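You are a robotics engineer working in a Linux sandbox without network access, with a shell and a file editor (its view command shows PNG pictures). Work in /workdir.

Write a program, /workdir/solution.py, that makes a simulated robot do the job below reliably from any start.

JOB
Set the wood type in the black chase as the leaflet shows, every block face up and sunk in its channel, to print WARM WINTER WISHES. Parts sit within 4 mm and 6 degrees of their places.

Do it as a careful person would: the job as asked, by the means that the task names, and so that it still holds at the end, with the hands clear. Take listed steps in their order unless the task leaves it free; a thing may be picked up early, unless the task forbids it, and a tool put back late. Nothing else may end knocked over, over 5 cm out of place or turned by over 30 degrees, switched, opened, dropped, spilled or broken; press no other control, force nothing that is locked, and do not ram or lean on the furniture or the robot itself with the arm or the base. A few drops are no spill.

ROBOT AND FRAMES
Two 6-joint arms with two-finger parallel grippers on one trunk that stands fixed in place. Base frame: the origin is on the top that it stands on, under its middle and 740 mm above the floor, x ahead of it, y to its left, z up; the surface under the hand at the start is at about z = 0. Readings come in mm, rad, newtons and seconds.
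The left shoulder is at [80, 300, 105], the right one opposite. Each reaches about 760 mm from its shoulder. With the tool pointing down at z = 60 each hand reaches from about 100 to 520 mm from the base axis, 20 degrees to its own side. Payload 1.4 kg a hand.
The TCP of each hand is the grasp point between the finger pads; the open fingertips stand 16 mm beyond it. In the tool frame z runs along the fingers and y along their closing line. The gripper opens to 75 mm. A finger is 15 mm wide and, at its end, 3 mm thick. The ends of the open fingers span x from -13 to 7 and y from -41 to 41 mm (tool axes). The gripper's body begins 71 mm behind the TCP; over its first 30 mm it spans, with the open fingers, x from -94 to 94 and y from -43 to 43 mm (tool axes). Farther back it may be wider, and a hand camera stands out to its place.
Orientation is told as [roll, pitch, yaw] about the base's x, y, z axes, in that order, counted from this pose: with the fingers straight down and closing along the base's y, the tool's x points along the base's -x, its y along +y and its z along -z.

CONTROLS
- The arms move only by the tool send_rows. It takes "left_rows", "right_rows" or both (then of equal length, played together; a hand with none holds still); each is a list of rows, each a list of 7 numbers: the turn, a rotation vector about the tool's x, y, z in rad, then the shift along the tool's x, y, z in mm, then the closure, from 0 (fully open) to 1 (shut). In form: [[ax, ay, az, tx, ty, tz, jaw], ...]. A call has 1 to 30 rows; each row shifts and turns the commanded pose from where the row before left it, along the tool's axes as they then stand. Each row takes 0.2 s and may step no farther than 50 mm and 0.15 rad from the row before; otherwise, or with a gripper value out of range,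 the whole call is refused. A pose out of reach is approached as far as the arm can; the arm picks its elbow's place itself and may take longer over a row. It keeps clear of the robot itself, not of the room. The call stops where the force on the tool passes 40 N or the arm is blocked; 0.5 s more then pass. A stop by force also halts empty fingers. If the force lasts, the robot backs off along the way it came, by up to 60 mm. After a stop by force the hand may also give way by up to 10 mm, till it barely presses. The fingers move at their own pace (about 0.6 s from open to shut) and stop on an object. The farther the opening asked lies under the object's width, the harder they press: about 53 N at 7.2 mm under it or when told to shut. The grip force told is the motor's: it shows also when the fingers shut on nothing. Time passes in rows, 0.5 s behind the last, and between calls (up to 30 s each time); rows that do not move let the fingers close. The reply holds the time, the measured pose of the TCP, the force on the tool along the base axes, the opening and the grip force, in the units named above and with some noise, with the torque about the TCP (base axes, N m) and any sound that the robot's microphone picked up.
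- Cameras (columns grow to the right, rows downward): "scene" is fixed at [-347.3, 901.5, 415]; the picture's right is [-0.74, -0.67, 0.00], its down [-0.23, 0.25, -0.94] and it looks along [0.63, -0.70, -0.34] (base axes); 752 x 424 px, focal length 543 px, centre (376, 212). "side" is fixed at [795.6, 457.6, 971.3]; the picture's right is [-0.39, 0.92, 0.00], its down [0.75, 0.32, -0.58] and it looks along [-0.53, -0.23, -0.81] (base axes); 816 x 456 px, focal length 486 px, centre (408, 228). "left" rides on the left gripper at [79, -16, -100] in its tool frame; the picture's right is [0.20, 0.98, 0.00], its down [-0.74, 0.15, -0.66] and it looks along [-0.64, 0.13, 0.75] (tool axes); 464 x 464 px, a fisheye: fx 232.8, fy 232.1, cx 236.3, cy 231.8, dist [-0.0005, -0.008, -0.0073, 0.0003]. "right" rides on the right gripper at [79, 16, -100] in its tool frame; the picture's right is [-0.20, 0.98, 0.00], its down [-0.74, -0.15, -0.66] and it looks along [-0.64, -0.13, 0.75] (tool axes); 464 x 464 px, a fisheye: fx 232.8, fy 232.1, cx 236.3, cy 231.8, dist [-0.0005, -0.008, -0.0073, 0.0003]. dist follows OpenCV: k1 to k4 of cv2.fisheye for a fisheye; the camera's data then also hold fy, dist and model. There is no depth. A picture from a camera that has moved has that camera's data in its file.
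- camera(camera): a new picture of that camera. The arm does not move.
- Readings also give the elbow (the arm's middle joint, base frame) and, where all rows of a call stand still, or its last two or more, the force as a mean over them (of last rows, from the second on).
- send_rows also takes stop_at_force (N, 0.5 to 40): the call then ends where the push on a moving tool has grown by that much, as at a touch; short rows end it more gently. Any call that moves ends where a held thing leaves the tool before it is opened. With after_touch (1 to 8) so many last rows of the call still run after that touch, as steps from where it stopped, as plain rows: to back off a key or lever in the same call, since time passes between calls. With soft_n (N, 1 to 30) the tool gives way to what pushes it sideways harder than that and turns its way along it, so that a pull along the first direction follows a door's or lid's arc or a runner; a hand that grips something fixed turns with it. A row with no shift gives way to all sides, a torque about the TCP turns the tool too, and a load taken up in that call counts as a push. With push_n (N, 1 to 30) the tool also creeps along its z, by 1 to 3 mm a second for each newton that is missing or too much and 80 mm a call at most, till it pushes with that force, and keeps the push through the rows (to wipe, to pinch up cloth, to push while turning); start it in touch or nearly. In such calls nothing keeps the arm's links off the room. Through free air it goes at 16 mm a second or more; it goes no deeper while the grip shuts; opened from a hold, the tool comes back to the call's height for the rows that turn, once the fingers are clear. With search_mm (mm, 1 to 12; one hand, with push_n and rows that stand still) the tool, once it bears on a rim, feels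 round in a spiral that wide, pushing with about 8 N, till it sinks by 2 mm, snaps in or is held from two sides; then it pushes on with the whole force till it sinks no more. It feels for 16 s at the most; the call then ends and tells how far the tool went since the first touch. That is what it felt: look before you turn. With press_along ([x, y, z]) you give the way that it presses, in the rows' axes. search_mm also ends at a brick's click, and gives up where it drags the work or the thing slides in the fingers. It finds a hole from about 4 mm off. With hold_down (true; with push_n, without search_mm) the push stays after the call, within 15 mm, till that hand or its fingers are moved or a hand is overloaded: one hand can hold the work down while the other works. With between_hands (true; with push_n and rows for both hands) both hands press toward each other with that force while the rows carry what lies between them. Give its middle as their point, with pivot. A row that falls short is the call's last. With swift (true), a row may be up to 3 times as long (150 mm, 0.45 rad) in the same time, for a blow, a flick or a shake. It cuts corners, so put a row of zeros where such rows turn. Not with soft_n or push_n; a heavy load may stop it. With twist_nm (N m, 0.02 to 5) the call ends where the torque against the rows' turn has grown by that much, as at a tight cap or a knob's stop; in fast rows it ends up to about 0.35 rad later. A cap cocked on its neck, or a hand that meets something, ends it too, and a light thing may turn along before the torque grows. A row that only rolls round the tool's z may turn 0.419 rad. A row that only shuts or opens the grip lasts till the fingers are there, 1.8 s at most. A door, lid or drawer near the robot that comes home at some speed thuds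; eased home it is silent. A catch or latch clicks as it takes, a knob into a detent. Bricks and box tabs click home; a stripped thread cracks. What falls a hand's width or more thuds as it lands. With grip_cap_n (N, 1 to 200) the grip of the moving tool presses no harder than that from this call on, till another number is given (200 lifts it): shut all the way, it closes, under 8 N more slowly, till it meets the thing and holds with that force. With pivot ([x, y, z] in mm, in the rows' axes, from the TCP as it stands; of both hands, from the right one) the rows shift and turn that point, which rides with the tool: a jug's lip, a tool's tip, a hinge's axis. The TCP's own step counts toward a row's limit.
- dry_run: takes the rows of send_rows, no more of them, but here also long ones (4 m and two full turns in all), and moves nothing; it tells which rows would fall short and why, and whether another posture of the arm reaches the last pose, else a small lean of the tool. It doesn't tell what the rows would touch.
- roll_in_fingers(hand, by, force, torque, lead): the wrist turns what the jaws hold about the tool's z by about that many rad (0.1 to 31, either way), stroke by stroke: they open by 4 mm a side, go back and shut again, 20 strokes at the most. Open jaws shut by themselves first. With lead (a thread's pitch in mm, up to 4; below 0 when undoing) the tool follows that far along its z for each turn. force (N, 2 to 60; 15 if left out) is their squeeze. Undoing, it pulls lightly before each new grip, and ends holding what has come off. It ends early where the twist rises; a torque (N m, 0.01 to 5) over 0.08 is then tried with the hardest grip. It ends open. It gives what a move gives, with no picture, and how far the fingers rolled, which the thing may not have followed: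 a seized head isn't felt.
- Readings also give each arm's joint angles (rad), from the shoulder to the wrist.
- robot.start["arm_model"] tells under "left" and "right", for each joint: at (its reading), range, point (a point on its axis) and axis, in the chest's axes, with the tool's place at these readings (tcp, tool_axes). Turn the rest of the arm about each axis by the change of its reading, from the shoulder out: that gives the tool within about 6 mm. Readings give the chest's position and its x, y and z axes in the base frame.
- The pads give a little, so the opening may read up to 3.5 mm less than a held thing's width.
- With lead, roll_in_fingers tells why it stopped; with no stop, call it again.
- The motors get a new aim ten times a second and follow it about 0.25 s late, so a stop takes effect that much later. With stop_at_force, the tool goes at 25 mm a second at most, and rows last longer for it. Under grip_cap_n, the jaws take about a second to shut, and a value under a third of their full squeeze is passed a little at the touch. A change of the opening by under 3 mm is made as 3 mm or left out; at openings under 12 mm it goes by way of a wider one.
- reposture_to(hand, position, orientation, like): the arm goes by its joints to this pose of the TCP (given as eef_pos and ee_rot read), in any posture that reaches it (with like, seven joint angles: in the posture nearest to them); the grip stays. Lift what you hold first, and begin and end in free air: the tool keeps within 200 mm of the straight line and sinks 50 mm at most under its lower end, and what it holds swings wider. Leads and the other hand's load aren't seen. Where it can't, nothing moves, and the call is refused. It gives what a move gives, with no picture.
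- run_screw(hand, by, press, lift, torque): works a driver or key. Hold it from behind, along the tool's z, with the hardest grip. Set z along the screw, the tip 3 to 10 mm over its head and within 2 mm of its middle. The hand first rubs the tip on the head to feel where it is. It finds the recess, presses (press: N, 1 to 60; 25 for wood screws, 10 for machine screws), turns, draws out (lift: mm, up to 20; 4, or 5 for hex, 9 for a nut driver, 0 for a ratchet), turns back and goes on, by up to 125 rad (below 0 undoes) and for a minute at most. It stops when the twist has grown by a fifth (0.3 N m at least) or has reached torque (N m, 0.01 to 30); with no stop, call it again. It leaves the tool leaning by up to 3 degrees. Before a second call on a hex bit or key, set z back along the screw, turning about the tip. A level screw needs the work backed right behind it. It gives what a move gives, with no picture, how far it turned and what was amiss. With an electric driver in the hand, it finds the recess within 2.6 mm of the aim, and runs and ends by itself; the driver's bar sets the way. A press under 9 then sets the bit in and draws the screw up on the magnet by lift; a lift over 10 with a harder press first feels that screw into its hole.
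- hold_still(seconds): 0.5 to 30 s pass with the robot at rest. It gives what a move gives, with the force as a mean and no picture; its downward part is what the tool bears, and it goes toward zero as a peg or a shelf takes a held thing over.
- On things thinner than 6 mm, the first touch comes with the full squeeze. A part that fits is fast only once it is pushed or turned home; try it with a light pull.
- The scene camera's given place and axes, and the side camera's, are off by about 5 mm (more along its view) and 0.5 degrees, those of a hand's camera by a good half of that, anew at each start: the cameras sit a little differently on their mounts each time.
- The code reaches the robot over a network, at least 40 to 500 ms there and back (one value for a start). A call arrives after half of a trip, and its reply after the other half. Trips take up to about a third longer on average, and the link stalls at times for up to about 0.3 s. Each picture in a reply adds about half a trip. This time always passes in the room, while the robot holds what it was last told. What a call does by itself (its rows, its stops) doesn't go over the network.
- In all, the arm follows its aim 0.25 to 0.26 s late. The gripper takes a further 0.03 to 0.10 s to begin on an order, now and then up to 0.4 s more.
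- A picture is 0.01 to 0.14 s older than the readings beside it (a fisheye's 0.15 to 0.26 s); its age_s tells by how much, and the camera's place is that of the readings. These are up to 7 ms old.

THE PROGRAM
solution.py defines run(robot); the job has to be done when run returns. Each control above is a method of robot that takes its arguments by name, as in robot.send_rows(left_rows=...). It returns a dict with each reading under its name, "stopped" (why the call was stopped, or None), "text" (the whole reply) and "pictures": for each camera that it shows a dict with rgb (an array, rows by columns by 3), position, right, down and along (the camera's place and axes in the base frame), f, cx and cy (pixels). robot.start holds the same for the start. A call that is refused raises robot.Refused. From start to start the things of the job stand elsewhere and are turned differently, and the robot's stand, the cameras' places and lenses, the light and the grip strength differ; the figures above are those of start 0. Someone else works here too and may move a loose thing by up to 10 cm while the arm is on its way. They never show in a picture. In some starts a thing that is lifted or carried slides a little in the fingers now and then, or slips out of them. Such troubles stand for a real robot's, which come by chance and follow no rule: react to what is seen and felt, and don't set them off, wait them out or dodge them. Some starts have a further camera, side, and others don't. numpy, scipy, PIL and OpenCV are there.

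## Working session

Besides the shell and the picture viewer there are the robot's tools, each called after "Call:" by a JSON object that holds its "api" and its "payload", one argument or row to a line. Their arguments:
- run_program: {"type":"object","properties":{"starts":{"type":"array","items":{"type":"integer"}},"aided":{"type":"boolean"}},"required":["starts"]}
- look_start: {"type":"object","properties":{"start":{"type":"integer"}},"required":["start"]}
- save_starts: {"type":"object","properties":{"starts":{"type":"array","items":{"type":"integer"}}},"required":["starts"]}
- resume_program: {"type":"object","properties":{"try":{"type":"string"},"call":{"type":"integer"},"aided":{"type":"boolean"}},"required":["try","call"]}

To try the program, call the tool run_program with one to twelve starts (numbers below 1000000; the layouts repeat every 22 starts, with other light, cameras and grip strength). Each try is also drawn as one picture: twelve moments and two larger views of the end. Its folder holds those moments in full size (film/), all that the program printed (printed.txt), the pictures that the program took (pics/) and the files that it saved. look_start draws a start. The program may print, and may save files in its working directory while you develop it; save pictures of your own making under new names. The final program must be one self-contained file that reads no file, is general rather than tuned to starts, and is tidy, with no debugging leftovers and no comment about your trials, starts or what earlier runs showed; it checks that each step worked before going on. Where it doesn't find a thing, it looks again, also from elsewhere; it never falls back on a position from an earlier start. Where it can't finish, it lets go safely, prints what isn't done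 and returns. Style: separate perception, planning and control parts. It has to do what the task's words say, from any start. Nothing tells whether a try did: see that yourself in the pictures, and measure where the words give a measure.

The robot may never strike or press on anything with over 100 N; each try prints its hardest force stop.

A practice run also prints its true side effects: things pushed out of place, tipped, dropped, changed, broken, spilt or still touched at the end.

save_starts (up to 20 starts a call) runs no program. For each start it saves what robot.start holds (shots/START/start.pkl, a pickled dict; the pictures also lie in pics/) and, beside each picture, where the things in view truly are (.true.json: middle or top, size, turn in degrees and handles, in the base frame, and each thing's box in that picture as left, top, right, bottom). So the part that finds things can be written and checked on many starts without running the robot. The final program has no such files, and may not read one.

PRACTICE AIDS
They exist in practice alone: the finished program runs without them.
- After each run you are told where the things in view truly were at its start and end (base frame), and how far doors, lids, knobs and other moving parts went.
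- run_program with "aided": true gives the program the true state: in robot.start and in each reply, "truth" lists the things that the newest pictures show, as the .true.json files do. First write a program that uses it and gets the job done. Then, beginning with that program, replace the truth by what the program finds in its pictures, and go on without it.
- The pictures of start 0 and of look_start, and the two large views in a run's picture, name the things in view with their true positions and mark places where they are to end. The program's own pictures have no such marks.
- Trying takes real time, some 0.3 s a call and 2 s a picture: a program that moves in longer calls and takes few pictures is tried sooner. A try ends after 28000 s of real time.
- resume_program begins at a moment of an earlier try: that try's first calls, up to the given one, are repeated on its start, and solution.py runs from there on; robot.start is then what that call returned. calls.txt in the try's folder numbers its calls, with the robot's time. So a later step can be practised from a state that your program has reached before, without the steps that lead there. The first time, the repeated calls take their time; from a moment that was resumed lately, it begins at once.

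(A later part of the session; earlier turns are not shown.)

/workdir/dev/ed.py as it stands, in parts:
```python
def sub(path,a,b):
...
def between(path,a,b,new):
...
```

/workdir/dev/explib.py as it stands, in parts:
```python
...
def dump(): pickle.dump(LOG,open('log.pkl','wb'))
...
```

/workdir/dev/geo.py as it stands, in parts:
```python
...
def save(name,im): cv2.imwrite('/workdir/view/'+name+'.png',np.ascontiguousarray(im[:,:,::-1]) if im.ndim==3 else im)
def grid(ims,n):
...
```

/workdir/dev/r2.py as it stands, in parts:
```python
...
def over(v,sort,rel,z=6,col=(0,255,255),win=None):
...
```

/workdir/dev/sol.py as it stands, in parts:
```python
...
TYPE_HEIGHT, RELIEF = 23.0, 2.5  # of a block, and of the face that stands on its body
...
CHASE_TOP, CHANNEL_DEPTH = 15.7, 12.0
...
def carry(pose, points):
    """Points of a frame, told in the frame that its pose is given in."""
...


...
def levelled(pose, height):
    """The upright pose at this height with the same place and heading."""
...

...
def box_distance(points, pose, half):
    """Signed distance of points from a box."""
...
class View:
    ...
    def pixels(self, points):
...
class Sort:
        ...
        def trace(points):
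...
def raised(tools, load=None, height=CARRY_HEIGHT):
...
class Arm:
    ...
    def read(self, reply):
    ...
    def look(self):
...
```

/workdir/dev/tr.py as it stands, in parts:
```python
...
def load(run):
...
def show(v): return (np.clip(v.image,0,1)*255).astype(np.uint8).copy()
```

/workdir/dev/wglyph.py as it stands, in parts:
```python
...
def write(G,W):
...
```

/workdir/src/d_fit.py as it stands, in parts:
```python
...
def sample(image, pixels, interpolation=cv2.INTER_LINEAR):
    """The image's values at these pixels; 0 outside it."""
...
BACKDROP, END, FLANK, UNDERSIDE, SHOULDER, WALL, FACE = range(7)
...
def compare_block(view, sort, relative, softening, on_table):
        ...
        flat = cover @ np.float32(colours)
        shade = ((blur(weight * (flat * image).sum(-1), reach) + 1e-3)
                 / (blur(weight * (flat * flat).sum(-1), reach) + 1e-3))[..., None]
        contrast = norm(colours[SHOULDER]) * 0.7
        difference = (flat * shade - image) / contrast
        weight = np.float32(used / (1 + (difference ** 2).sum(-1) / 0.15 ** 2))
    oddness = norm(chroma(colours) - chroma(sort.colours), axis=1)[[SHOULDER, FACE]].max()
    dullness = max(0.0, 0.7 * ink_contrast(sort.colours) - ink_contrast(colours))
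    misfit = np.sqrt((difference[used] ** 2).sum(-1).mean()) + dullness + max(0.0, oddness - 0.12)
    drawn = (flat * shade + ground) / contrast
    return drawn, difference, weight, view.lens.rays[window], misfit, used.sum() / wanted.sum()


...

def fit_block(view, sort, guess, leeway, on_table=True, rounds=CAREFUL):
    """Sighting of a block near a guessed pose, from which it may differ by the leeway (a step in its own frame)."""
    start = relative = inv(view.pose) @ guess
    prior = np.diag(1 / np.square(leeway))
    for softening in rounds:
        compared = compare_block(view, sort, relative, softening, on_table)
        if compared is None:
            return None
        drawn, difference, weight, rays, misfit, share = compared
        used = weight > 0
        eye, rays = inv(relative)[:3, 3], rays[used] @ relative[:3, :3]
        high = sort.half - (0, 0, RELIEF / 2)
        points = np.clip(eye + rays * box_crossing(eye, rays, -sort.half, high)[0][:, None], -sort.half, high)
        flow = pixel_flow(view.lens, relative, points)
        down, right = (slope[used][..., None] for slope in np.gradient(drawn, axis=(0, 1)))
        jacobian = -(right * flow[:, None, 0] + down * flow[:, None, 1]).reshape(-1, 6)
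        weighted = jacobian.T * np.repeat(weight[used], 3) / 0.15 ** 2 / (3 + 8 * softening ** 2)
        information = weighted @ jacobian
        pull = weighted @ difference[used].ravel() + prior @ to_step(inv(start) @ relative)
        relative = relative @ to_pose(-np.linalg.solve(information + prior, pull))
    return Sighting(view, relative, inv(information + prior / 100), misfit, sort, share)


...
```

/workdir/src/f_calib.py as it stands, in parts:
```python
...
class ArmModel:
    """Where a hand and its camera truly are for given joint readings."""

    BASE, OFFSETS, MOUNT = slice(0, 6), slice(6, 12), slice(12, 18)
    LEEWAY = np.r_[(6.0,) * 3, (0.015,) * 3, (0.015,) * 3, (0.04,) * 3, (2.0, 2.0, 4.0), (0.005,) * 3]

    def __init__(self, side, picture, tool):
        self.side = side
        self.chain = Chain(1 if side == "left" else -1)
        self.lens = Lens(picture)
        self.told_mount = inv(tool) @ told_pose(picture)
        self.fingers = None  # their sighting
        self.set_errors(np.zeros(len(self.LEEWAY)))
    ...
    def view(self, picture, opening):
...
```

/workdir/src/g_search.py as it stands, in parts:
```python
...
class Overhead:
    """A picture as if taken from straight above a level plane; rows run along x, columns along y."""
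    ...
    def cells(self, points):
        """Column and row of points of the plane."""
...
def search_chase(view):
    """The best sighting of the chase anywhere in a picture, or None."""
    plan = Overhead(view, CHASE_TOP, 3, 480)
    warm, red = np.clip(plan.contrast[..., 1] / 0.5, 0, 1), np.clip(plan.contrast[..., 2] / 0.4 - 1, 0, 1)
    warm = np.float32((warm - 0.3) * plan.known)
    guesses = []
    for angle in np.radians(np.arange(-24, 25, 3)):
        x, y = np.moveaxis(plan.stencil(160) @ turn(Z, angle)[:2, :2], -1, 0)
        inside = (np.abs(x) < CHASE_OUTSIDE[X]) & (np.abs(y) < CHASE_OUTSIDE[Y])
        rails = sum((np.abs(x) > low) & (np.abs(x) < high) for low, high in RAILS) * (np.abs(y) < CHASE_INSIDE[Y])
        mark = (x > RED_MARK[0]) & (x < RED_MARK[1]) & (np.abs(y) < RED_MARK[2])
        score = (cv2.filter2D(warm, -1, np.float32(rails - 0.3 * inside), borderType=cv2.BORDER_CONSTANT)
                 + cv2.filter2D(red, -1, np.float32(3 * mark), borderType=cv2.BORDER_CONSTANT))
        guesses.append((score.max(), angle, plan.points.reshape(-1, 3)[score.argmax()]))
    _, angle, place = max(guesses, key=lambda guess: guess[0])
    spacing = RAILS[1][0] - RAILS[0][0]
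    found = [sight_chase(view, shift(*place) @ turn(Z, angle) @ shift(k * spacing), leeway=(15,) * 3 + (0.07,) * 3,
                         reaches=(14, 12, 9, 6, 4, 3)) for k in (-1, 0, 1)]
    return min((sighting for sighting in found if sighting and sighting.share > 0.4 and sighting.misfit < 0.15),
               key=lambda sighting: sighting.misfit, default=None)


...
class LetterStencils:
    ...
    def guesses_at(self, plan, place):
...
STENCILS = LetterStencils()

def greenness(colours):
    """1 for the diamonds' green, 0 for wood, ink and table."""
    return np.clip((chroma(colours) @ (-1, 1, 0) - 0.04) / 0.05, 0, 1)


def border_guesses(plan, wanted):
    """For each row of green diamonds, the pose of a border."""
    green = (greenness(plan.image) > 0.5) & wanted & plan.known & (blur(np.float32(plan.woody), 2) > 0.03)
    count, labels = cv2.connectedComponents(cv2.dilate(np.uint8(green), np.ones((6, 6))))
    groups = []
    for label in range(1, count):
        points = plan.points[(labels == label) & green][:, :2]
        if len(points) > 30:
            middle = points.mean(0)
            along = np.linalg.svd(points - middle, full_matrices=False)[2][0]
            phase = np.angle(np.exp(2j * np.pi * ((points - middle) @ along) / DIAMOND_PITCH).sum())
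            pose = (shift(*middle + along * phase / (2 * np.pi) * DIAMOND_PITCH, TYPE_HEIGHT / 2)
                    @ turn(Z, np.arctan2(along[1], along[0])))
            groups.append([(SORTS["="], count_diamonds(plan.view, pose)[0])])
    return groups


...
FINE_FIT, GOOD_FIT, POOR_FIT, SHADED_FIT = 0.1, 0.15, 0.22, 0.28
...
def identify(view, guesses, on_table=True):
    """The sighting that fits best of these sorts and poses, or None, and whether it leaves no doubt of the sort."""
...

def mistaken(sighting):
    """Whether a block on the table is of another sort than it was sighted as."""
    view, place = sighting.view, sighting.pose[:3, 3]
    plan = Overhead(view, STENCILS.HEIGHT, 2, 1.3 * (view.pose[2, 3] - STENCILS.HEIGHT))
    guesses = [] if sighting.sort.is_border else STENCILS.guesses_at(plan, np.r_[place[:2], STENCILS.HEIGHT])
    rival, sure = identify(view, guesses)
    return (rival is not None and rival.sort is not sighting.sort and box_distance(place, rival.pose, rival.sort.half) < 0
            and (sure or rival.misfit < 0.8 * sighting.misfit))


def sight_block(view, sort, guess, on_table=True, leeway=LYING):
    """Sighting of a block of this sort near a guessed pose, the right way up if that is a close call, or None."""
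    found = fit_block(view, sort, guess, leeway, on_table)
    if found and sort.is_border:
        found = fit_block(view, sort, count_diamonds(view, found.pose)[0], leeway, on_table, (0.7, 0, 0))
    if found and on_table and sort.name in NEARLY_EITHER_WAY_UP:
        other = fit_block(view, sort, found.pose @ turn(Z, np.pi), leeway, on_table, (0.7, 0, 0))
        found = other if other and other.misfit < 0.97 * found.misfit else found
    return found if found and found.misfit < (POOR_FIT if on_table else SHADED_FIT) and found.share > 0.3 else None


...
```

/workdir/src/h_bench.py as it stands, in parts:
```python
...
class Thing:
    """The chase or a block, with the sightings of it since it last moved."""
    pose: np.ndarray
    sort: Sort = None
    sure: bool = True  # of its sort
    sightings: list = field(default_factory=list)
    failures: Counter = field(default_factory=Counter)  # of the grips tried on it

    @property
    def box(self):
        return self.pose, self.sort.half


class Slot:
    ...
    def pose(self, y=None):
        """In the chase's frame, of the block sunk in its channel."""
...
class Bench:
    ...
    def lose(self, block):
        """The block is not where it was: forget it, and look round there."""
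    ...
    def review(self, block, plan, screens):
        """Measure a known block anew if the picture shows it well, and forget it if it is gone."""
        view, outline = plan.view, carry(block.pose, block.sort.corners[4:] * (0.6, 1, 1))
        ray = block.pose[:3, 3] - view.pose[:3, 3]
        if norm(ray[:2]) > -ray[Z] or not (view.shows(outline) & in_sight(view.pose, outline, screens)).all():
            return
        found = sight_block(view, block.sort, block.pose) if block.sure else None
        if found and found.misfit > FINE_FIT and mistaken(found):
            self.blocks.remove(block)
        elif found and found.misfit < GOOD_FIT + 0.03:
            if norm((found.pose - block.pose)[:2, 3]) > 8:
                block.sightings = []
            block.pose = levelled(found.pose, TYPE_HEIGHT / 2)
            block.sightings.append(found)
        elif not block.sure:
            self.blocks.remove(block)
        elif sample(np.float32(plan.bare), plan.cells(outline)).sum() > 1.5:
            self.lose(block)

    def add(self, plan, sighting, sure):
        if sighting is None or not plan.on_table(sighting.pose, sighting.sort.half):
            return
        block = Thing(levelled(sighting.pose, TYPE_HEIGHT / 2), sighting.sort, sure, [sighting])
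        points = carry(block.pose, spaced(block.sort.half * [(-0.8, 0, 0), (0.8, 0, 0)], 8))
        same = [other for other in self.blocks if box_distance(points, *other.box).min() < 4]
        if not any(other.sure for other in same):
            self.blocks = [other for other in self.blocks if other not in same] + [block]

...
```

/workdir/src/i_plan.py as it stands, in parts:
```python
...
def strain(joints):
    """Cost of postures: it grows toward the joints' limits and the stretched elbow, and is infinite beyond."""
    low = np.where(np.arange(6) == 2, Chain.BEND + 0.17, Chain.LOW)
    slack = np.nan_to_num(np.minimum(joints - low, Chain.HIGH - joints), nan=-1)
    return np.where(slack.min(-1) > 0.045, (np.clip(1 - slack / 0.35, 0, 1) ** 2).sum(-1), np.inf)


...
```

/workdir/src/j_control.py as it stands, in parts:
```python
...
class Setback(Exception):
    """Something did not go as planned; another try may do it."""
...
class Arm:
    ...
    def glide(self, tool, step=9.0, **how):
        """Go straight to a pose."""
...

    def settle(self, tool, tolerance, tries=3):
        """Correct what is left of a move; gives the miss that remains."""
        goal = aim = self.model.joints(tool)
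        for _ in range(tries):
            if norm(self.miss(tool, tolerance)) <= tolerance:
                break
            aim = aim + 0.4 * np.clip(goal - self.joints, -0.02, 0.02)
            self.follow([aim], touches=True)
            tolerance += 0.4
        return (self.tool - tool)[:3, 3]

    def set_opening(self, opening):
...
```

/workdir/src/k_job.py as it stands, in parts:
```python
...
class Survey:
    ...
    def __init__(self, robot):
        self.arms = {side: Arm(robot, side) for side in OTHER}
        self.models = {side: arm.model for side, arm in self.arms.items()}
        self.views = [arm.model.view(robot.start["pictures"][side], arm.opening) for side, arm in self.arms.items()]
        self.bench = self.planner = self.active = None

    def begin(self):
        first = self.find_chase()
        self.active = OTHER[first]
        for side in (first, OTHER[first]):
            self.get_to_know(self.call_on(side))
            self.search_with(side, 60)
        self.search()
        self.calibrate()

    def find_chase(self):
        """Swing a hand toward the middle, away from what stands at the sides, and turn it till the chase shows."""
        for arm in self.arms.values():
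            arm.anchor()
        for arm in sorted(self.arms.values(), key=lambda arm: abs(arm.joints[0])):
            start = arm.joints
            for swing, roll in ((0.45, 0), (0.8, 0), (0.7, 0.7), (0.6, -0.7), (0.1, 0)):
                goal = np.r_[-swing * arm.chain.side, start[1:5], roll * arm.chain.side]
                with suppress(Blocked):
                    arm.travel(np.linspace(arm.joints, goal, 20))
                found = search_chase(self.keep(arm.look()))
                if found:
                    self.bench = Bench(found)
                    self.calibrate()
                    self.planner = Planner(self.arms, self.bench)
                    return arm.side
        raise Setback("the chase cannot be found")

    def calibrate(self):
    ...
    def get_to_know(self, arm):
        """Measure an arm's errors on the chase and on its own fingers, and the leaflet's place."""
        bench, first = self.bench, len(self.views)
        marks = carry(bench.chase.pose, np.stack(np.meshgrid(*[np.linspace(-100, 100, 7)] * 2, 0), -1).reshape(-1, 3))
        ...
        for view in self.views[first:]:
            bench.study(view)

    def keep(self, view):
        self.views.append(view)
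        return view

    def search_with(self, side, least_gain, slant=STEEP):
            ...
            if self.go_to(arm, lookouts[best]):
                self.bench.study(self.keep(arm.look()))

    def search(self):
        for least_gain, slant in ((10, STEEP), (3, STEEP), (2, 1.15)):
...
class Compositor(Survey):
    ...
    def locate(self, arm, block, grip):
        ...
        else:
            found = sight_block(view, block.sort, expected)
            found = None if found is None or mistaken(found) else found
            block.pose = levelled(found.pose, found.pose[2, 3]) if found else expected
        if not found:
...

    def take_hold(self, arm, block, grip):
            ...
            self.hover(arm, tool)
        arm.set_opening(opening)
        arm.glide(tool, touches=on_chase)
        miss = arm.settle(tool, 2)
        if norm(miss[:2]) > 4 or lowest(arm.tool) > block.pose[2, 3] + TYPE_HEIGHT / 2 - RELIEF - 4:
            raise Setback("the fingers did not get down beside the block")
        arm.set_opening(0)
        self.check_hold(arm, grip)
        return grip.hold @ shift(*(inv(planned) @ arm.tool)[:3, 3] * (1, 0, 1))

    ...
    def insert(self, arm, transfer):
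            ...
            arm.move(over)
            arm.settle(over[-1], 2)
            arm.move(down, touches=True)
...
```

```bash
cd /workdir/dev; cat build.py trace.py tr.py v7.py lg.sh ed.py x1.py x3.py; ls ../runs | tail -50; du -sh ../runs; df -h /workdir | tail -1
```

```text
import glob,sys
txt=''.join(open(f).read() for f in sorted(glob.glob('/workdir/src/*.py')))
open('/workdir/dev/sol.py','w').write(txt)
if 'trace' in sys.argv: open('/workdir/solution.py','w').write(txt+open('/workdir/dev/trace.py').read()+''.join(open(a).read() for a in sys.argv[2:]))
if 'final' in sys.argv: open('/workdir/solution.py','w').write(txt)


# ---------------- practice-only tracing ----------------
import pickle as _pk, time as _tm, functools as _ft, traceback as _tb
np.set_printoptions(linewidth=220, suppress=True, precision=2)
_F = open("log.txt", "w"); _D = []; _S = dict(calls=0, t=0.0, pics=0, truth=None)
def _out(*a): print("%4d %6.1f" % (_S["calls"], _S["t"]), *a, file=_F, flush=True)
def _p(T): return None if T is None else "(%.1f %.1f %.1f | %.1f %.1f %.1f)" % (*T[:3, 3], *np.degrees(Rotation.from_matrix(T[:3, :3]).as_euler("xyz")))
def _wrap(owner, name, after=None, before=None):
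    f = owner[name] if isinstance(owner, dict) else getattr(owner, name)
    static = not isinstance(owner, dict) and isinstance(owner.__dict__.get(name), staticmethod)
    @_ft.wraps(f)
    def g(*a, **k):
        if before: before(*a, **k)
        r = f(*a, **k)
        if after: after(r, *a, **k)
        return r
    if isinstance(owner, dict): owner[name] = g
    else: setattr(owner, name, staticmethod(g) if static else g)
class _Robot:
    def __init__(s, r): s.r = r; s.start = r.start; s.Refused = r.Refused
    def __getattr__(s, n):
        def call(**k):
            rd = getattr(s.r, n)(**k); _S["calls"] += 1; _S["t"] = rd.get("time_s", _S["t"])
            if n == "camera": _S["pics"] += 1
            if n == "dry_run":
                _S["calls"] -= _DRY
                if "every row" not in rd["text"]: _out("DRY", rd["text"][:220])
                return rd
            _S["last"] = rd
            if rd.get("stopped") or "out of reach" in rd["text"]: _out("STOP", rd.get("stopped"), rd["text"][:300].replace("\n", " "))
            else:
                odd = [l for l in rd["text"].split("\n") if l.strip() and not re.match(r"(left|right|time|chest|truth|picture)[ _a-z]*:|.*(taken|joints allow)", l)]
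                key = re.sub(r"[-\d.]+", "", " ".join(odd))[:60]
                _S.setdefault("odd", Counter())[key] += 1
                if odd and _S["odd"][key] <= 6: _out("TEXT", " | ".join(odd)[:250])
            return rd
        return call
_G = globals(); _DRY = 0
def _look(v, arm):
    v.call = _S["calls"]
    _D.append(("view", _S["calls"], arm.side, _S["last"]["pictures"][arm.side], arm.opening, arm.model.errors.copy(), _S["last"].get("truth")))
_wrap(Arm, "look", _look)
def _follow(r, arm, path, rest=1, touches=False):
    e = arm.tool[:3, 3] - arm.model.tool(path[-1])[:3, 3]
    _D.append(("move", _S["calls"], arm.side, path[-1].copy(), arm.joints.copy(), arm.command.copy(), arm.pulling.copy(), touches))
    _out("   mv", arm.side[0], len(path), arm.tool[:3, 3].round(), "err", e.round(1), ((arm.joints - path[-1]) * 1e3).round().astype(int), "F", _S["last"][arm.side + "_force"], "w", arm.opening, "T" if touches else "")
_wrap(Arm, "follow", _follow)
_wrap(Arm, "set_opening", lambda r, arm, o: _out("   open", o, arm.opening))
_wrap(_G, "search_chase", lambda r, v: _out("search_chase", r and (round(r.misfit, 2), round(r.share, 2), _p(r.pose))))
_wrap(_G, "sight_fingers", lambda r, v, m: _out("fingers", r and (round(r.misfit, 2), to_step(inv(m) @ inv(r.relative)))))
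_wrap(_G, "search_leaflet", lambda r, v, c, *a: _out("leaflet", r is not None and _p(inv(c) @ r)))
_wrap(Survey, "calibrate", lambda r, s: _out("calib", _p(s.bench.chase.pose), [(m.errors * np.tile([1, 1, 1, 1e3, 1e3, 1e3], 3) * np.r_[[1] * 6, [1e3] * 3, [1] * 9]).round().astype(int) for m in s.models.values()]))
def _study(r, b, v, m=None):
    if m is None: _out("study", "".join(k.sort.name + ("" if k.sure else "?") for k in b.blocks), "missing", "".join(s.name * n for s, n in b.missing().items()), "doubt", round(b.doubt.sum()))
_wrap(Bench, "study", _study)
_wrap(_G, "mistaken", lambda r, s: r and _out("MISTAKEN", s.sort.name, round(s.misfit, 3), _p(s.pose)), lambda s: None)
_wrap(Arm, "anchor", lambda r, a: _out("   anchor", a.side, ((a.joints - a.command) * 1e3).round()))
_wrap(Bench, "lose", lambda r, b, k: _out("LOSE", k.sort.name, _p(k.pose)))
def _begin(r, s):
    for k in s.bench.blocks: _out("block", k.sort.name, k.sure, _p(k.pose), len(k.sightings), np.round([x.misfit for x in k.sightings], 2))
_wrap(Survey, "begin", _begin)
def _plan(T, p, slot): _out("PLAN", slot.name, T and (T.side, "set" if T.slot else "regrip", round(T.cost, 1), _p(T.block.pose), "->", _p(T.goal), "grip", _p(T.grip.approach)))
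_wrap(Planner, "next_transfer", _plan)
def _sb(r, v, sort, guess, *a, **k):
    if _S.get("quiet"): return
    _out("  sight", sort.name, r and (round(r.misfit, 3), round(r.share, 2), _p(inv(guess) @ r.pose)))
    _D.append(("block", v.call if hasattr(v, "call") else _S["calls"], sort.name, r and r.relative, r and r.misfit, a, inv(v.pose) @ guess))
_wrap(_G, "sight_block", _sb)
_wrap(Bench, "study", lambda *a: _S.update(quiet=False), lambda *a: _S.update(quiet=True))
def _sc(r, v, g, *a, **k):
    if "reaches" in k: return
    _out("  chase", r and (round(r.misfit, 2), round(r.share, 2), _p(inv(g) @ r.pose)))
    _D.append(("chase", v.call, r and r.relative, inv(v.pose) @ g, [(b.sort.name, inv(v.pose) @ b.pose) for b in (a[0] if a else [])]))
_wrap(_G, "sight_chase", _sc)
_wrap(Compositor, "bring", lambda r, s, arm, T: _out("  held", T.block.sort.name, r[1], _p(_S["hold"] @ inv(T.hold)), "nominal", _p(T.grip.hold @ inv(T.hold))), lambda s, arm, T: _S.update(hold=T.hold))
_wrap(Compositor, "inspect", lambda r, s, slot, b: _out("SET", slot.name, _p(inv(slot.pose(slot.packed)) @ inv(s.bench.chase.pose) @ b.pose)))
_wrap(Compositor, "justify", None, lambda *a: _out("JUSTIFY"))
def _proof(r, s):
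    _out("PROOF", r)
    for slot in s.bench.slots: _out("  form", slot.name, slot.block and _p(inv(slot.pose()) @ inv(s.bench.chase.pose) @ slot.block.pose))
_wrap(Compositor, "proof", _proof, lambda *a: _out("PROOFING"))
_wrap(Survey, "search_again", None, lambda *a: _out("SEARCH AGAIN"))
_wrap(Compositor, "recover", None, lambda *a: _out("SETBACK", _tb.format_exc().strip().split("\n")[-1]))
_run = run
def run(robot):
    t = _tm.process_time()
    try: _run(_Robot(robot))
    except BaseException: _out(_tb.format_exc()); raise
    finally:
        _out("END cpu", round(_tm.process_time() - t), "pics", _S["pics"]); _pk.dump(_D, open("trace.pkl", "wb"))
import geo,pickle,glob,time
from sol import *
np.set_printoptions(linewidth=200,suppress=True,precision=2)
def load(run):
    "views by call"
    d=sorted(glob.glob(f'/workdir/runs/{run}*'),key=len)[0]; D=pickle.load(open(d+'/trace.pkl','rb'))
    V={}; models={}
    for e in D:
        if e[0]=='view':
            _,call,side,pic,op,err=e[:6]
            if side not in models:
                st=geo.start(12); m=ArmModel(side,st['pictures'][side],read_pose(st,side)); m.lens=Lens(pic); models[side]=m
            V[call]=e
    last={e[2]:e[5] for e in V.values()}
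    for s,m in models.items(): m.set_errors(last[s]); m.fingers=True
    return D,models,{c:models[e[2]].view(e[3],e[4]) for c,e in V.items()}
def show(v): return (np.clip(v.image,0,1)*255).astype(np.uint8).copy()
from tr import *
import sys
D,M,V=load(sys.argv[1]); E={e[1]:e for e in D if e[0]=='view'}; S=np.r_[[1]*3,[1e3]*9,[1]*3,[1e3]*3]
fin={s:m.errors.copy() for s,m in M.items()}; Vf=dict(V)
for m in M.values(): m.set_errors(np.zeros(18)); m.fingers=None
ch=None
for k in list(E)[:5]:
    e=E[k]; v=M[e[2]].view(e[3],e[4]); f=search_chase(v); g=search_chase(Vf[k])
    print(k,'vs final',(to_step(inv(g.relative)@f.relative)*[1,1,1,57,57,57]).round(1),'q',v.joints)
    if ch is None: ch=Thing(levelled(f.pose,CHASE_TOP))
    ch.sightings.append(f); calibrate(M,[ch]); print('   ',to_step(ch.pose)[[0,1,5]]*[1,1,57],(M[e[2]].errors*S).round())
    print('   res',[(to_step(inv(M[e[2]].camera(x.view.joints)@x.relative)@ch.pose)*[1,1,1,57,57,57]).round(1).tolist() for x in ch.sightings][-3:])
print((fin[e[2]]*S).round())
#!/bin/bash
# usage: lg.sh rundir [from_call] [to_call] [grep -v pattern]
awk -v a=${2:-0} -v b=${3:-99999} '($1+0>=a && $1+0<=b) || $1!~/^[0-9]+$/' $(ls -d /workdir/runs/$1* | awk "{print length, \$0}" | sort -n | head -1 | cut -d" " -f2)/log.txt | grep -v "${4:-ZZZZ}" | sed 's/np.float[0-9]*//g; s/array//g; s/  */ /g' | cut -c1-${W:-200}
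def sub(path,a,b):
    path=path if path.startswith('/') else '/workdir/src/'+path
    s=open(path).read(); assert s.count(a)==1,(path,s.count(a),a); open(path,'w').write(s.replace(a,b))
def between(path,a,b,new):
    path='/workdir/src/'+path
    s=open(path).read(); i=s.index(a); j=s.index(b,i) if b else len(s); open(path,'w').write(s[:i]+new+s[j:])
Compositor.TRIES=6


# practice: set some blocks, then drop others on purpose and look at them
def _dump(s, tag, place, block):
    pts = place + np.array([(0, 0, 0), (25, 0, 0), (-25, 0, 0), (0, 25, 0), (0, -25, 0)])
    calls = [v.call for v in s.views_around(pts, 4)]
    b = s.bench
    _D.append(("drop", tag, block.sort.name, place, calls, b.chase.pose, b.leaflet, [(k.sort.name, k.pose) for k in b.blocks]))
def _views_around(self, points, count):
    middle, taken = points.mean(0), []
    for side in (self.active, OTHER[self.active]):
        lookouts, seen = self.planner.prospects(side, points, 1.3)
        rays = self.models[side].camera(lookouts)[:, :3, 3] - middle
        costs = np.where(seen.all(1), norm(rays, axis=1), np.inf)
        rays /= norm(rays, axis=1, keepdims=True)
        for _ in range(count + 4):
            alike = np.max([rays @ ray for ray in taken] + [np.zeros(len(rays))], 0)
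            total = np.where(alike < 0.93, costs + 500 * alike + 10 * norm(lookouts - self.arms[side].joints, axis=1), np.inf)
            if len(taken) == count or not np.isfinite(total).any(): break
            best = total.argmin(); costs[norm(lookouts - lookouts[best], axis=1) < 0.3] = np.inf
            if self.go_to(self.call_on(side), lookouts[best]):
                taken.append(rays[best]); yield self.arms[side].look()
Survey.views_around = _views_around
def _set_form(s):
    b = s.bench; rng = np.random.default_rng(int(abs(b.chase.pose[1, 3]) * 10))
    n = (0, 2, 5, 8, 11, 13)[int(abs(s.arms["left"].robot.start["left_eef_pos"][2]) * 10) % 6]
    _out("FILL", n)
    for slot in b.slots[:n]: s.fill(slot)
    places = [carry(b.chase.pose, [(x, y, 10)])[0] for x, y in ((55, -55), (-55, 55), (55, 55), (-55, -55))]
    done = 0
    for k in sorted(b.loose, key=lambda k: (not k.sort.is_border, rng.random())):
        if done >= 8 or not k.sure or k not in b.blocks: continue
        opts = s.planner.pick_options(k)
        if not opts or opts[0][0] > 3: continue
        _, side, grip = opts[0]; on = bool(places) and (done % 2 == 0)
        goal = shift(*(places[0][:2] + rng.normal(0, 12, 2)), 11.5) if on else None
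        T = Transfer(k, side, grip, None, 0)
        try:
            arm = s.call_on(side)
            if not s.locate(arm, k, grip): continue
            s.pick_up(arm, T)
            hold = T.hold
            if on:
                tools = raised(goal @ turn(Z, rng.uniform(0, 6.3, 60)) @ turn(X, rng.uniform(-.35, .35, 60)) @ turn(Y, rng.uniform(-.6, .6, 60) * (not k.sort.is_border)) @ hold, T.load)
            else:
                tools = raised(k.pose @ turn(X, rng.uniform(.4, .8, 60) * rng.choice((-1, 1), 60)) @ turn(Y, rng.uniform(-.7, .7, 60) * (not k.sort.is_border)) @ hold, T.load)
            tools = tools[s.planner.posture_cost(side, tools) < 2]
            if not len(tools): s.recover(T); continue
            s.hover(arm, tools[0], T.load)
            place = (arm.tool @ inv(hold))[:3, 3] * (1, 1, 0) + (0, 0, 25 if on else 12)
            arm.set_opening(FULL_OPENING); T.hold = None
            b.blocks.remove(k); done += 1
            if on: places.pop(0)
            _out("DROPPED", k.sort.name, on, place)
            _dump(s, on, place, k)
        except Setback as e:
            s.recover(T)
Compositor.set_form = _set_form
002_start1
003_start3
004_start3
005_start12
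006_start12
007_start12
008_start17
008_start4
009_start7
010_start1
010_start12
010_start3
010_start7
011_start22
011_start23
011_start25
011_start26
011_start30
011_start32
012_start22
013_start22
014_start32
015_start26
016_start26
017_start24
017_start27
017_start28
017_start29
017_start31
017_start33
017_start35
017_start36
017_start37
017_start38
017_start39
017_start40
018_start46
018_start49
018_start50
018_start53
018_start55
018_start62
019_start47
020_start47
021_start47
022_start28
2.9G	../runs
/dev/vda        252G  4.7G   77G   6% /
```

```bash
cd /workdir/dev; cat > /tmp/e1.py <<'EOF'
from ed import *
sub('g_search.py','''    return min((sighting for sighting in found if sighting and sighting.share > 0.4 and sighting.misfit < 0.15),
               key=lambda sighting: sighting.misfit, default=None)''','''    return max((sighting for sighting in found if sighting and sighting.share > 0.4 and sighting.misfit < 0.15),
               key=lambda sighting: sighting.share * (1 - 3 * sighting.misfit), default=None)''')
sub('f_calib.py','(0.015,) * 3, (0.04,) * 3,','(0.015,) * 3, (0.055,) * 3,')
sub('d_fit.py','''    misfit = np.sqrt((difference[used] ** 2).sum(-1).mean()) + dullness + max(0.0, oddness - 0.12)
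''','''    misfit = np.sqrt((difference[used] ** 2).sum(-1).mean()) + dullness + max(0.0, oddness - 0.12)
    misfit += 0 if sort.is_border else 0.1 * greenness(colours[FACE])
''')
s=open('/workdir/src/g_search.py').read()
i=s.index('def greenness'); j=s.index('def border_guesses')
g=s[i:j]; open('/workdir/src/g_search.py','w').write(s[:i]+s[j:])
sub('d_fit.py','def fit_block(', g+'def fit_block(')
between('g_search.py','def mistaken(','def sight_block(','''def verify_block(view, sort, guess):
    """Sighting of a block of this sort on the table, at or near a guessed pose, or None; and whether another lies there."""
    found = sight_block(view, sort, guess)
    if sort.is_border or (found and found.misfit < FINE_FIT):
        return found, False
    plan = Overhead(view, STENCILS.HEIGHT, 2, 1.3 * (view.pose[2, 3] - STENCILS.HEIGHT))
    rival, sure = identify(view, STENCILS.guesses_at(plan, np.r_[guess[:2, 3], STENCILS.HEIGHT]))
    if rival is None or (found and not sure and rival.misfit > 0.8 * found.misfit):
        return found, False
    if rival.sort is sort and norm((rival.pose - guess)[:2, 3]) < 25:
        return rival, False
    supplanted = rival.sort is not sort and box_distance(guess[:3, 3], rival.pose, rival.sort.half) < 0 and (sure or found)
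    return None if supplanted else found, bool(supplanted)


''')
between('h_bench.py','        found = sight_block(view, block.sort, block.pose) if block.sure else None','    def add(','''        found, supplanted = verify_block(view, block.sort, block.pose) if block.sure else (None, True)
        if found and found.misfit < GOOD_FIT + 0.03:
            if norm((found.pose - block.pose)[:2, 3]) > 30:
                block.sightings = []
            block.pose, block.misses = levelled(found.pose, TYPE_HEIGHT / 2), 0
            block.sightings.append(found)
        elif supplanted:
            self.blocks.remove(block)
        else:
            block.misses += 1
            if block.misses > np.clip(len(block.sightings), 1, 2) or sample(np.float32(plan.bare), plan.cells(outline)).sum() > 1.5:
                self.lose(block)

''')
sub('h_bench.py','''    failures: Counter''','''    misses: int = 0  # pictures in a row that should have shown it and did not
    failures: Counter''')
sub('k_job.py','''            found = sight_block(view, block.sort, expected)
            found = None if found is None or mistaken(found) else found
''','''            found, _ = verify_block(view, block.sort, expected)
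''')
sub('k_job.py','''            if found:
                bench.chase.sightings.append(found)
                self.calibrate()
''','''            if found:
                if len(bench.chase.sightings) == 1 and bench.chase.sightings[0].share < min(0.6, found.share):
                    bench.chase.pose, bench.chase.sightings = levelled(found.pose, CHASE_TOP), []
                bench.chase.sightings.append(found)
                self.calibrate()
''')
sub('k_job.py','''        self.search()
        self.calibrate()

    def find_chase''','''        self.search()
        self.learning = False

    def find_chase''')
sub('k_job.py','''        self.bench = self.planner = self.active = None
''','''        self.bench = self.planner = self.active = None
        self.learning = True  # while nothing has been moved, all pictures serve to measure the arms
''')
sub('k_job.py','''                self.bench.study(self.keep(arm.look()))

    def search(self)''','''                self.study(self.keep(arm.look()))

    def study(self, view):
        self.bench.study(view)
        if self.learning:
            self.calibrate()

    def search(self)''')
sub('k_job.py','''            bench.study(view)

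    def keep(self, view):
        self.views.append(view)
        return view''','''            self.study(view)

    def keep(self, view):
        self.views += [view] if self.learning else []
        return view''')
sub('i_plan.py','''    return np.where(slack.min(-1) > 0.045, (np.clip(1 - slack / 0.35, 0, 1) ** 2).sum(-1), np.inf)''',
'''    nearness = np.clip(1 - slack / (0.35, 0.35, 0.45, 0.35, 0.35, 0.35), 0, 1)
    return np.where(slack.min(-1) > 0.045, nearness ** 2 @ (1, 1, 4, 1, 1, 1), np.inf)''')
EOF
python3 /tmp/e1.py 2>&1 || PYTHONPATH=. python3 /tmp/e1.py; sed -i 's/^_wrap(_G, "mistaken".*$/_wrap(_G, "verify_block", lambda r, v, s, g: r[1] and _out("MISTAKEN", s.name, _p(g)))/' trace.py; python3 build.py; cat p1.py; cat geo.py | head -60
```

```text
Traceback (most recent call last):
  File "/tmp/e1.py", line 1, in <module>
    from ed import *
ModuleNotFoundError: No module named 'ed'
import geo,pickle,time,sys
from sol import *
np.set_printoptions(linewidth=200,suppress=True,precision=2)
def read_pose(rd,h):
    T=shift(*rd[h+'_eef_pos']); T[:3,:3]=Rotation.from_euler('xyz',rd[h+'_ee_rot']).as_matrix()@np.diag([-1,1,-1]); return T
C=pickle.load(open('chase_xy.pkl','rb'))
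def world(s):
    st=geo.start(s); models={h:ArmModel(h,st['pictures'][h],read_pose(st,h)) for h in('left','right')}
    class S: pose=shift(C[s][0],C[s][1],15.7)
    b=Bench(S); b.leaflet=levelled(b.chase.pose,0)@shift(172); b.furnish()
    for t in geo.truth(s):
        n=t['name']; n='=' if 'border' in n else '*' if 'star' in n else n.split()[1].upper() if n.startswith('letter') else None
        if n: b.blocks.append(Thing(shift(*t['centre'][:2],11.5)@turn(Z,np.radians(t['yaw'])),SORTS[n]))
    b.bare[:]=True
    class A: pass
    arms={}
    for h in models: a=A(); a.model=models[h]; a.joints=models[h].chain.joints(read_pose(st,h)); a.barred=[]; arms[h]=a
    P=Planner(arms,b)
    for h in models:
        R=P.rests(h)
        while P.route(h,arms[h].joints,R[0]) is None: R=R[norm(R[:,:3]-R[0,:3],axis=1)>0.3]
        P.resting[h]=arms[h].joints=R[0]
    return st,models,b,P
if __name__=='__main__':
  for s in map(int,sys.argv[1:]):
    st,models,b,P=world(s); t=time.time(); out=[]
    for slot in b.slots:
        if not any(k.sort is slot.sort for k in b.loose):
            out.append(slot.sort.name.lower()+('' if P.set_options(slot) else '[NOSET]')); continue
        txt=slot.sort.name
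        for _ in range(3):
            T=P.next_transfer(slot)
            if T is None: txt+='[NONE %d %s]'%(len(P.set_options(slot)),[(k.pose[:2,3].round().tolist(),len(P.pick_options(k))) for k in b.loose if k.sort is slot.sort]); break
            load=(slot.sort,inv(T.grip.hold)); m=models[T.side]
            q0,q1=(m.joints(raised(p@T.grip.hold,load)) for p in(T.block.pose@T.grip.approach@inv(T.grip.hold),T.goal))
            if P.route(T.side,P.resting[T.side],q0) is None or P.route(T.side,q0,q1,load) is None: txt+='[NOROUTE %s %s %s %s]'%(P.route(T.side,P.resting[T.side],q0) is None,q0,q1,m.tool(np.array([q0,q1]))[:,:3,3].round().tolist())
            sh=max(P.bodies[T.side].shyness(m.joints(np.array([raised(x),x]))).max() for x in (T.block.pose@T.grip.approach,T.goal@T.grip.hold))
            txt+=T.side[0]+('%.0f'%T.cost if T.cost>7 else '')+('{%d}'%sh if sh>-12 else ''); T.block.pose=T.goal
            if T.slot: slot.block=T.block; break
        out.append(txt)
    print(s,round(C[s][1]),[models[h].tool(P.resting[h])[:2,3].round().tolist() for h in models],' '.join(out),round(time.time()-t))
import numpy as np, cv2, json, pickle, glob
from scipy.spatial.transform import Rotation as Rot
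def load_pic(path):
    d=json.load(open(path[:-4]+'.json'))
    d={k:(np.array(v) if isinstance(v,list) else v) for k,v in d.items()}
    d['rgb']=cv2.imread(path)[:,:,::-1].copy()
    return d
def cam_T(p):
    T=np.eye(4); R=np.array([p['right'],p['down'],p['along']]).T
    u,_,vt=np.linalg.svd(R); T[:3,:3]=u@vt; T[:3,3]=p['position']; return T
def proj_c(p,Pc):
    x,y,z=Pc[...,0],Pc[...,1],Pc[...,2]
    if p.get('model')=='fisheye':
        r=np.hypot(x,y)+1e-9; th=np.arctan2(r,z); k=p['dist']; t2=th*th
        d=th*(1+t2*(k[0]+t2*(k[1]+t2*(k[2]+t2*k[3]))))/r
        return np.stack([p['f']*x*d+p['cx'],p['fy']*y*d+p['cy']],-1)
    z=np.maximum(z,1e-3)
    return np.stack([p['f']*x/z+p['cx'],p['f']*y/z+p['cy']],-1)
def proj(p,P,T=None):
    T=cam_T(p) if T is None else T
    return proj_c(p,(np.asarray(P,float)-T[:3,3])@T[:3,:3])
def ray_c(p,uv):
    uv=np.asarray(uv,float)
    if p.get('model')=='fisheye':
        x=(uv[...,0]-p['cx'])/p['f']; y=(uv[...,1]-p['cy'])/p['fy']; d=np.hypot(x,y)+1e-9; th=d.copy(); k=p['dist']
        for _ in range(6):
            t2=th*th; th=d/(1+t2*(k[0]+t2*(k[1]+t2*(k[2]+t2*k[3]))))
        s=np.sin(th)/d
        return np.stack([x*s,y*s,np.cos(th)],-1)
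    x=(uv[...,0]-p['cx'])/p['f']; y=(uv[...,1]-p['cy'])/p['f']
    return np.stack([x,y,np.ones_like(x)],-1)
def back(p,uv,z,T=None):
    T=cam_T(p) if T is None else T
    d=ray_c(p,uv)@T[:3,:3].T
    return T[:3,3]+d*((z-T[2,3])/d[...,2])[...,None]
def ortho(p,x0,x1,y0,y1,z,res=1.0,T=None,interp=cv2.INTER_CUBIC):
    # picture: up = +x, left = +y
    xs=np.arange(x1,x0,-res); ys=np.arange(y1,y0,-res)
    P=np.stack(np.broadcast_arrays(xs[:,None],ys[None,:],z),-1)
    uv=proj(p,P,T).astype(np.float32)
    return cv2.remap(p['rgb'],uv[...,0],uv[...,1],interp)
def start(s): return pickle.load(open(f'/workdir/shots/{s}/start.pkl','rb'))
def truth(s):
    th={}
    for f in sorted(glob.glob(f'/workdir/shots/{s}/pics/*.true.json')):
        for t in json.load(open(f))['things']: th[(t['name'],tuple(t['centre']))]=t
    return list(th.values())
def save(name,im): cv2.imwrite('/workdir/view/'+name+'.png',np.ascontiguousarray(im[:,:,::-1]) if im.ndim==3 else im)
def grid(ims,n):
    ims=list(ims)
    while len(ims)%n: ims.append(np.zeros_like(ims[0]))
    return np.vstack([np.hstack(ims[i:i+n]) for i in range(0,len(ims),n)])
```

```bash
cd /workdir/dev; cat > /tmp/e2.py <<'EOF'
from ed import *
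sub('k_job.py','''        arm.set_opening(opening)
        arm.glide(tool, touches=on_chase)
        miss''','''        arm.set_opening(opening)
        poised = raised(tool, height=carry(block.pose, block.sort.corners)[:, Z].max() + 6)
        arm.glide(poised)
        if norm(arm.settle(poised, 3, 4, free=True)) > 5:
            raise Setback("the hand does not come to rest over the block")
        arm.glide(tool, touches=on_chase)
        miss''')
sub('j_control.py','''    def settle(self, tool, tolerance, tries=3):
        """Correct what is left of a move; gives the miss that remains."""''','''    def settle(self, tool, tolerance, tries=3, free=False):
        """Correct what is left of a move, more boldly in free air; gives the miss that remains."""''')
sub('j_control.py','''            aim = aim + 0.4 * np.clip(goal - self.joints, -0.02, 0.02)
''','''            reach = 0.06 if free else 0.02
            aim = aim + 0.4 * np.clip(goal - self.joints, -reach, reach)
''')
sub('k_job.py','''            arm.settle(over[-1], 2)''','''            arm.settle(over[-1], 2, free=True)''')
EOF
PYTHONPATH=. python3 /tmp/e2.py; python3 build.py; (python3 p1.py 0 1 2 3 4 5 6 7 8 9 > o1.txt 2>&1 &) ; python3 p1.py 10 11 12 13 14 15 16 17 18 19 > o2.txt 2>&1; sleep 20; cat o1.txt o2.txt | cut -c1-260
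```

```text
0 220 [[206.0, 355.0], [206.0, -355.0]] =l =r *l Wl Arl Rl Ml{-1} *l Wl Il Nrl Tl El Rl Wll Il7l s h e s 13
1 108 [[206.0, 355.0], [206.0, -355.0]] =rl =l *r Wl Arl Rl Ml *rl Wl Il Nll Trl El Rll Wr Il{-3} s h e s 13
2 -82 [[256.0, 300.0], [206.0, -355.0]] =r =l *r Wr Ar Rlr Mlr *r Wlr Ir Nr Tr El Rl7l Wrr Ir s h e s 10
3 -186 [[211.0, 263.0], [206.0, -355.0]] =r =l *r Wr Ar{-11} Rr Mlr *rr Wlr Ir Nr7{1} Tr Elr Rr Wlr Ir s h e s 11
4 12 [[206.0, 355.0], [206.0, -355.0]] =l =r *r Wr Arr Rl Mll *rl Wlr Il Nrr Trl Ell Rll Wl9l Ir9r s h e s 14
5 110 [[206.0, 355.0], [206.0, -355.0]] =l =r *r Wl Al Rl Ml * Wrl Il Nl{-10} Tl El Rl Wl13l Ir Sl h e s 9
6 220 [[206.0, 355.0], [206.0, -355.0]] =l =rl *l Wl Al Rl Ml *rl Wl Il Nl Tl El Rl8l Wrl Il s h e s 11
7 220 [[206.0, 355.0], [206.0, -355.0]] =l =l *l Wl Al Rl Ml *l Wl Il Nl Tl El Rll Wrl Irl s h e s 7
8 -192 [[173.0, 193.0], [206.0, -355.0]] =r =l *r Wlr Ar Rr Ml7r *r7r Wr8r Ir Nr Tr Elr Rlr Wr9{-7}r Ir s h e s 20
9 -180 [[211.0, 263.0], [206.0, -355.0]] =r =r *r Wr Ar Rr Mr *r Wr{-8} Ir Nr Tr Elr Rlr Wlr Il9r s h e s 9
10 30 [[206.0, 355.0], [206.0, -355.0]] =l =r *r Wrr Arr Rll Mll *rl Wll Ir Nrr Tll Ell Rll Wll Il s h e s 13
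11 -82 [[256.0, 300.0], [206.0, -355.0]] =r =l *r Wr Ar{-4} Rrr Ml *r Wr{-9} Ir Nr Trr El R[NOROUTE True [ 1.64  0.62  1.24  1.28  0.   -0.08] [-0.06  0.03  2.03  1.08 -0.    1.51] [[36.0, 81.0, 66.0], [333.0, -273.0, 66.0]]]r8r Wlr Ir8r s h e s 16
12 14 [[206.0, 355.0], [206.0, -355.0]] =l =r *r Wl Ar Rl8l Ml *l Wl Ir Nrr Tl El Rl8l Wrr Il s h e s 11
13 -48 [[206.0, 355.0], [206.0, -355.0]] =r =l *r Wr Arr Rl Mrr *r10{-8}l Wlr Ir Nr Tr El Rl12l Wlr Il s h e s 17
14 208 [[206.0, 355.0], [206.0, -355.0]] =l =rl *l Wl Arl Rl Ml *rl Wl Il Nl Tl El Rl14l Wl Il9l s h e s 14
15 168 [[206.0, 355.0], [206.0, -355.0]] =ll =r *l Wl Al Rl Ml *rl Wl Il Nl Tl El Rl Wl14l Ill s h e s 11
16 122 [[206.0, 355.0], [206.0, -355.0]] =l =r *r Wl Arl Rl Ml *ll Wl Il Nl Trl El10{-8}l Rl7{-10}l Wll Il s h e s 11
17 12 [[206.0, 355.0], [206.0, -355.0]] =l =r *r Wl Ar Rl Ml{2} *rl Wrr Ir Nr9{-8}r Tr Ell Rll Wl7l Il{0} s h e s 18
18 124 [[206.0, 355.0], [206.0, -355.0]] =l =r *l Wl Arl Rl Ml *l Wll Ir Nrl Tl El15{-3}l Rl Wl10l Ill s h e s 14
19 -16 [[206.0, 355.0], [206.0, -355.0]] =l =r10r *r Wr Ar Rl Ml *rl Wl Ir Nr Tr El Rll Wl Il s h e s 7
```

```bash
cd /workdir/dev; cat > w1.py <<'EOF'
from tr import *
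import sys
for run in ('018_start46','018_start49','018_start53','018_start55','018_start62'):
    D=pickle.load(open(f'/workdir/runs/{run}/trace.pkl','rb')); E={e[1]:e for e in D if e[0]=='view'}
    for i,e in enumerate([e for e in D if e[0]=='drop']):
        _,on,name,place,calls,ch,lf,known=e
        T=[t for c in calls for t in (E[c][6] or [])]
        nm='border' if name=='=' else 'star' if name=='*' else 'letter '+name
        T=[t for t in T if nm.lower() in t['name'].lower() and norm(np.array(t['centre'][:2])-place[:2])<70]
        t=min(T,key=lambda t:norm(np.array(t['centre'][:2])-place[:2])) if T else None
        print(run[-2:],i,int(on),name,len(calls),t and ((np.array(t['centre'])-place*(1,1,0)).round().tolist(),t.get('yaw'),t.get('tilt')))
print(t)
EOF
python3 w1.py
```

```text
46 0 1 = 4 ([5.0, -24.0, 24.0], 20.0, 90)
46 1 0 S 4 None
46 2 1 A 4 ([-6.0, -3.0, 21.0], 93.0, 27)
46 3 0 W 4 ([-10.0, -7.0, 12.0], -43.0, 0)
46 4 1 I 4 ([-10.0, 1.0, 15.0], 18.0, 0)
46 5 0 E 4 None
46 6 1 E 4 None
46 7 0 T 4 None
49 0 1 S 4 None
49 1 0 E 4 ([2.0, -38.0, 13.0], 48.0, 90)
49 2 1 A 4 ([8.0, -17.0, 21.0], 1.0, 37)
49 3 0 W 4 ([21.0, 24.0, 12.0], -108.0, 180)
49 4 1 R 4 ([11.0, 8.0, 18.0], -163.0, 90)
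49 5 0 I 4 None
49 6 1 H 4 None
49 7 0 M 4 ([-12.0, -17.0, 12.0], -20.0, 0)
53 0 1 S 4 None
53 1 0 E 4 None
53 2 1 R 4 ([-9.0, 8.0, 27.0], 40.0, 0)
53 3 0 N 4 ([14.0, 32.0, 12.0], -141.0, 0)
53 4 1 W 4 ([-6.0, 7.0, 22.0], -180.0, 24)
53 5 0 E 4 None
53 6 1 T 4 None
53 7 0 W 4 None
55 0 1 * 4 ([-5.0, -42.0, 15.0], 90.0, 0)
55 1 0 N 4 ([2.0, 14.0, 17.0], -132.0, 90)
55 2 1 H 4 None
55 3 0 E 4 ([17.0, 48.0, 17.0], -89.0, 90)
55 4 1 W 4 ([11.0, -11.0, 20.0], -85.0, 90)
55 5 0 W 4 None
55 6 1 T 4 None
55 7 0 S 4 None
62 0 1 R 4 ([-13.0, -3.0, 38.0], -30.0, 0)
62 1 0 T 4 ([17.0, -17.0, 14.0], 41.0, 90)
62 2 1 W 4 ([-27.0, -10.0, 20.0], 77.0, 90)
62 3 0 H 4 None
62 4 1 S 4 None
62 5 0 S 4 None
62 6 1 I 4 ([-21.0, -10.0, 18.0], -47.0, 92)
62 7 0 E 4 None
None
```

```bash
cd /workdir/dev; cat > drops.py <<'EOF'
from tr import *
import sys
def cases(runs=('018_start46','018_start49','018_start53','018_start55','018_start62')):
    for run in runs:
        D,M,V=load(run); E={e[1]:e for e in D if e[0]=='view'}
        for i,e in enumerate([e for e in D if e[0]=='drop']):
            _,on,name,place,calls,ch,lf,known=e
            T=[t for c in calls for t in (E[c][6] or [])]
            nm='border' if name=='=' else 'star' if name=='*' else 'letter '+name
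            T=[t for t in T if nm.lower() in t['name'].lower() and norm(np.array(t['centre'][:2])-place[:2])<70]
            t=min(T,key=lambda t:norm(np.array(t['centre'][:2])-place[:2])) if T else None
            yield dict(id=run[-2:]+'.%d'%i,on=on,name=name,place=place,views=[V[c] for c in calls],chase=ch,leaflet=lf,known=known,truth=t)
def crop(v,p,r=55,k=2.5):
    c=v.pixels(np.array([p]))[0]; M=np.float32([[k,0,k*(r-c[0])],[0,k,k*(r-c[1])]])
    return cv2.warpAffine(show(v),M,(int(2*r*k),)*2,flags=cv2.INTER_CUBIC)
if __name__=='__main__':
    C=list(cases()); pickle.dump(C,open('drops.pkl','wb'))
    ims=[]
    for c in C:
        if c['id'] in sys.argv[1:]:
            p=np.array(c['truth']['centre']) if c['truth'] else c['place']
            for v in c['views']:
                im=crop(v,p); cv2.putText(im,c['id']+c['name'],(3,14),0,0.5,(255,255,0)); ims.append(im)
    geo.save('a',geo.grid(ims,4))
EOF
python3 drops.py 46.0 46.2 49.1 49.4 55.4; ls -la drops.pkl
```

```text
-rw-r--r-- 1 agent agent 602926102 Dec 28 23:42 drops.pkl
```

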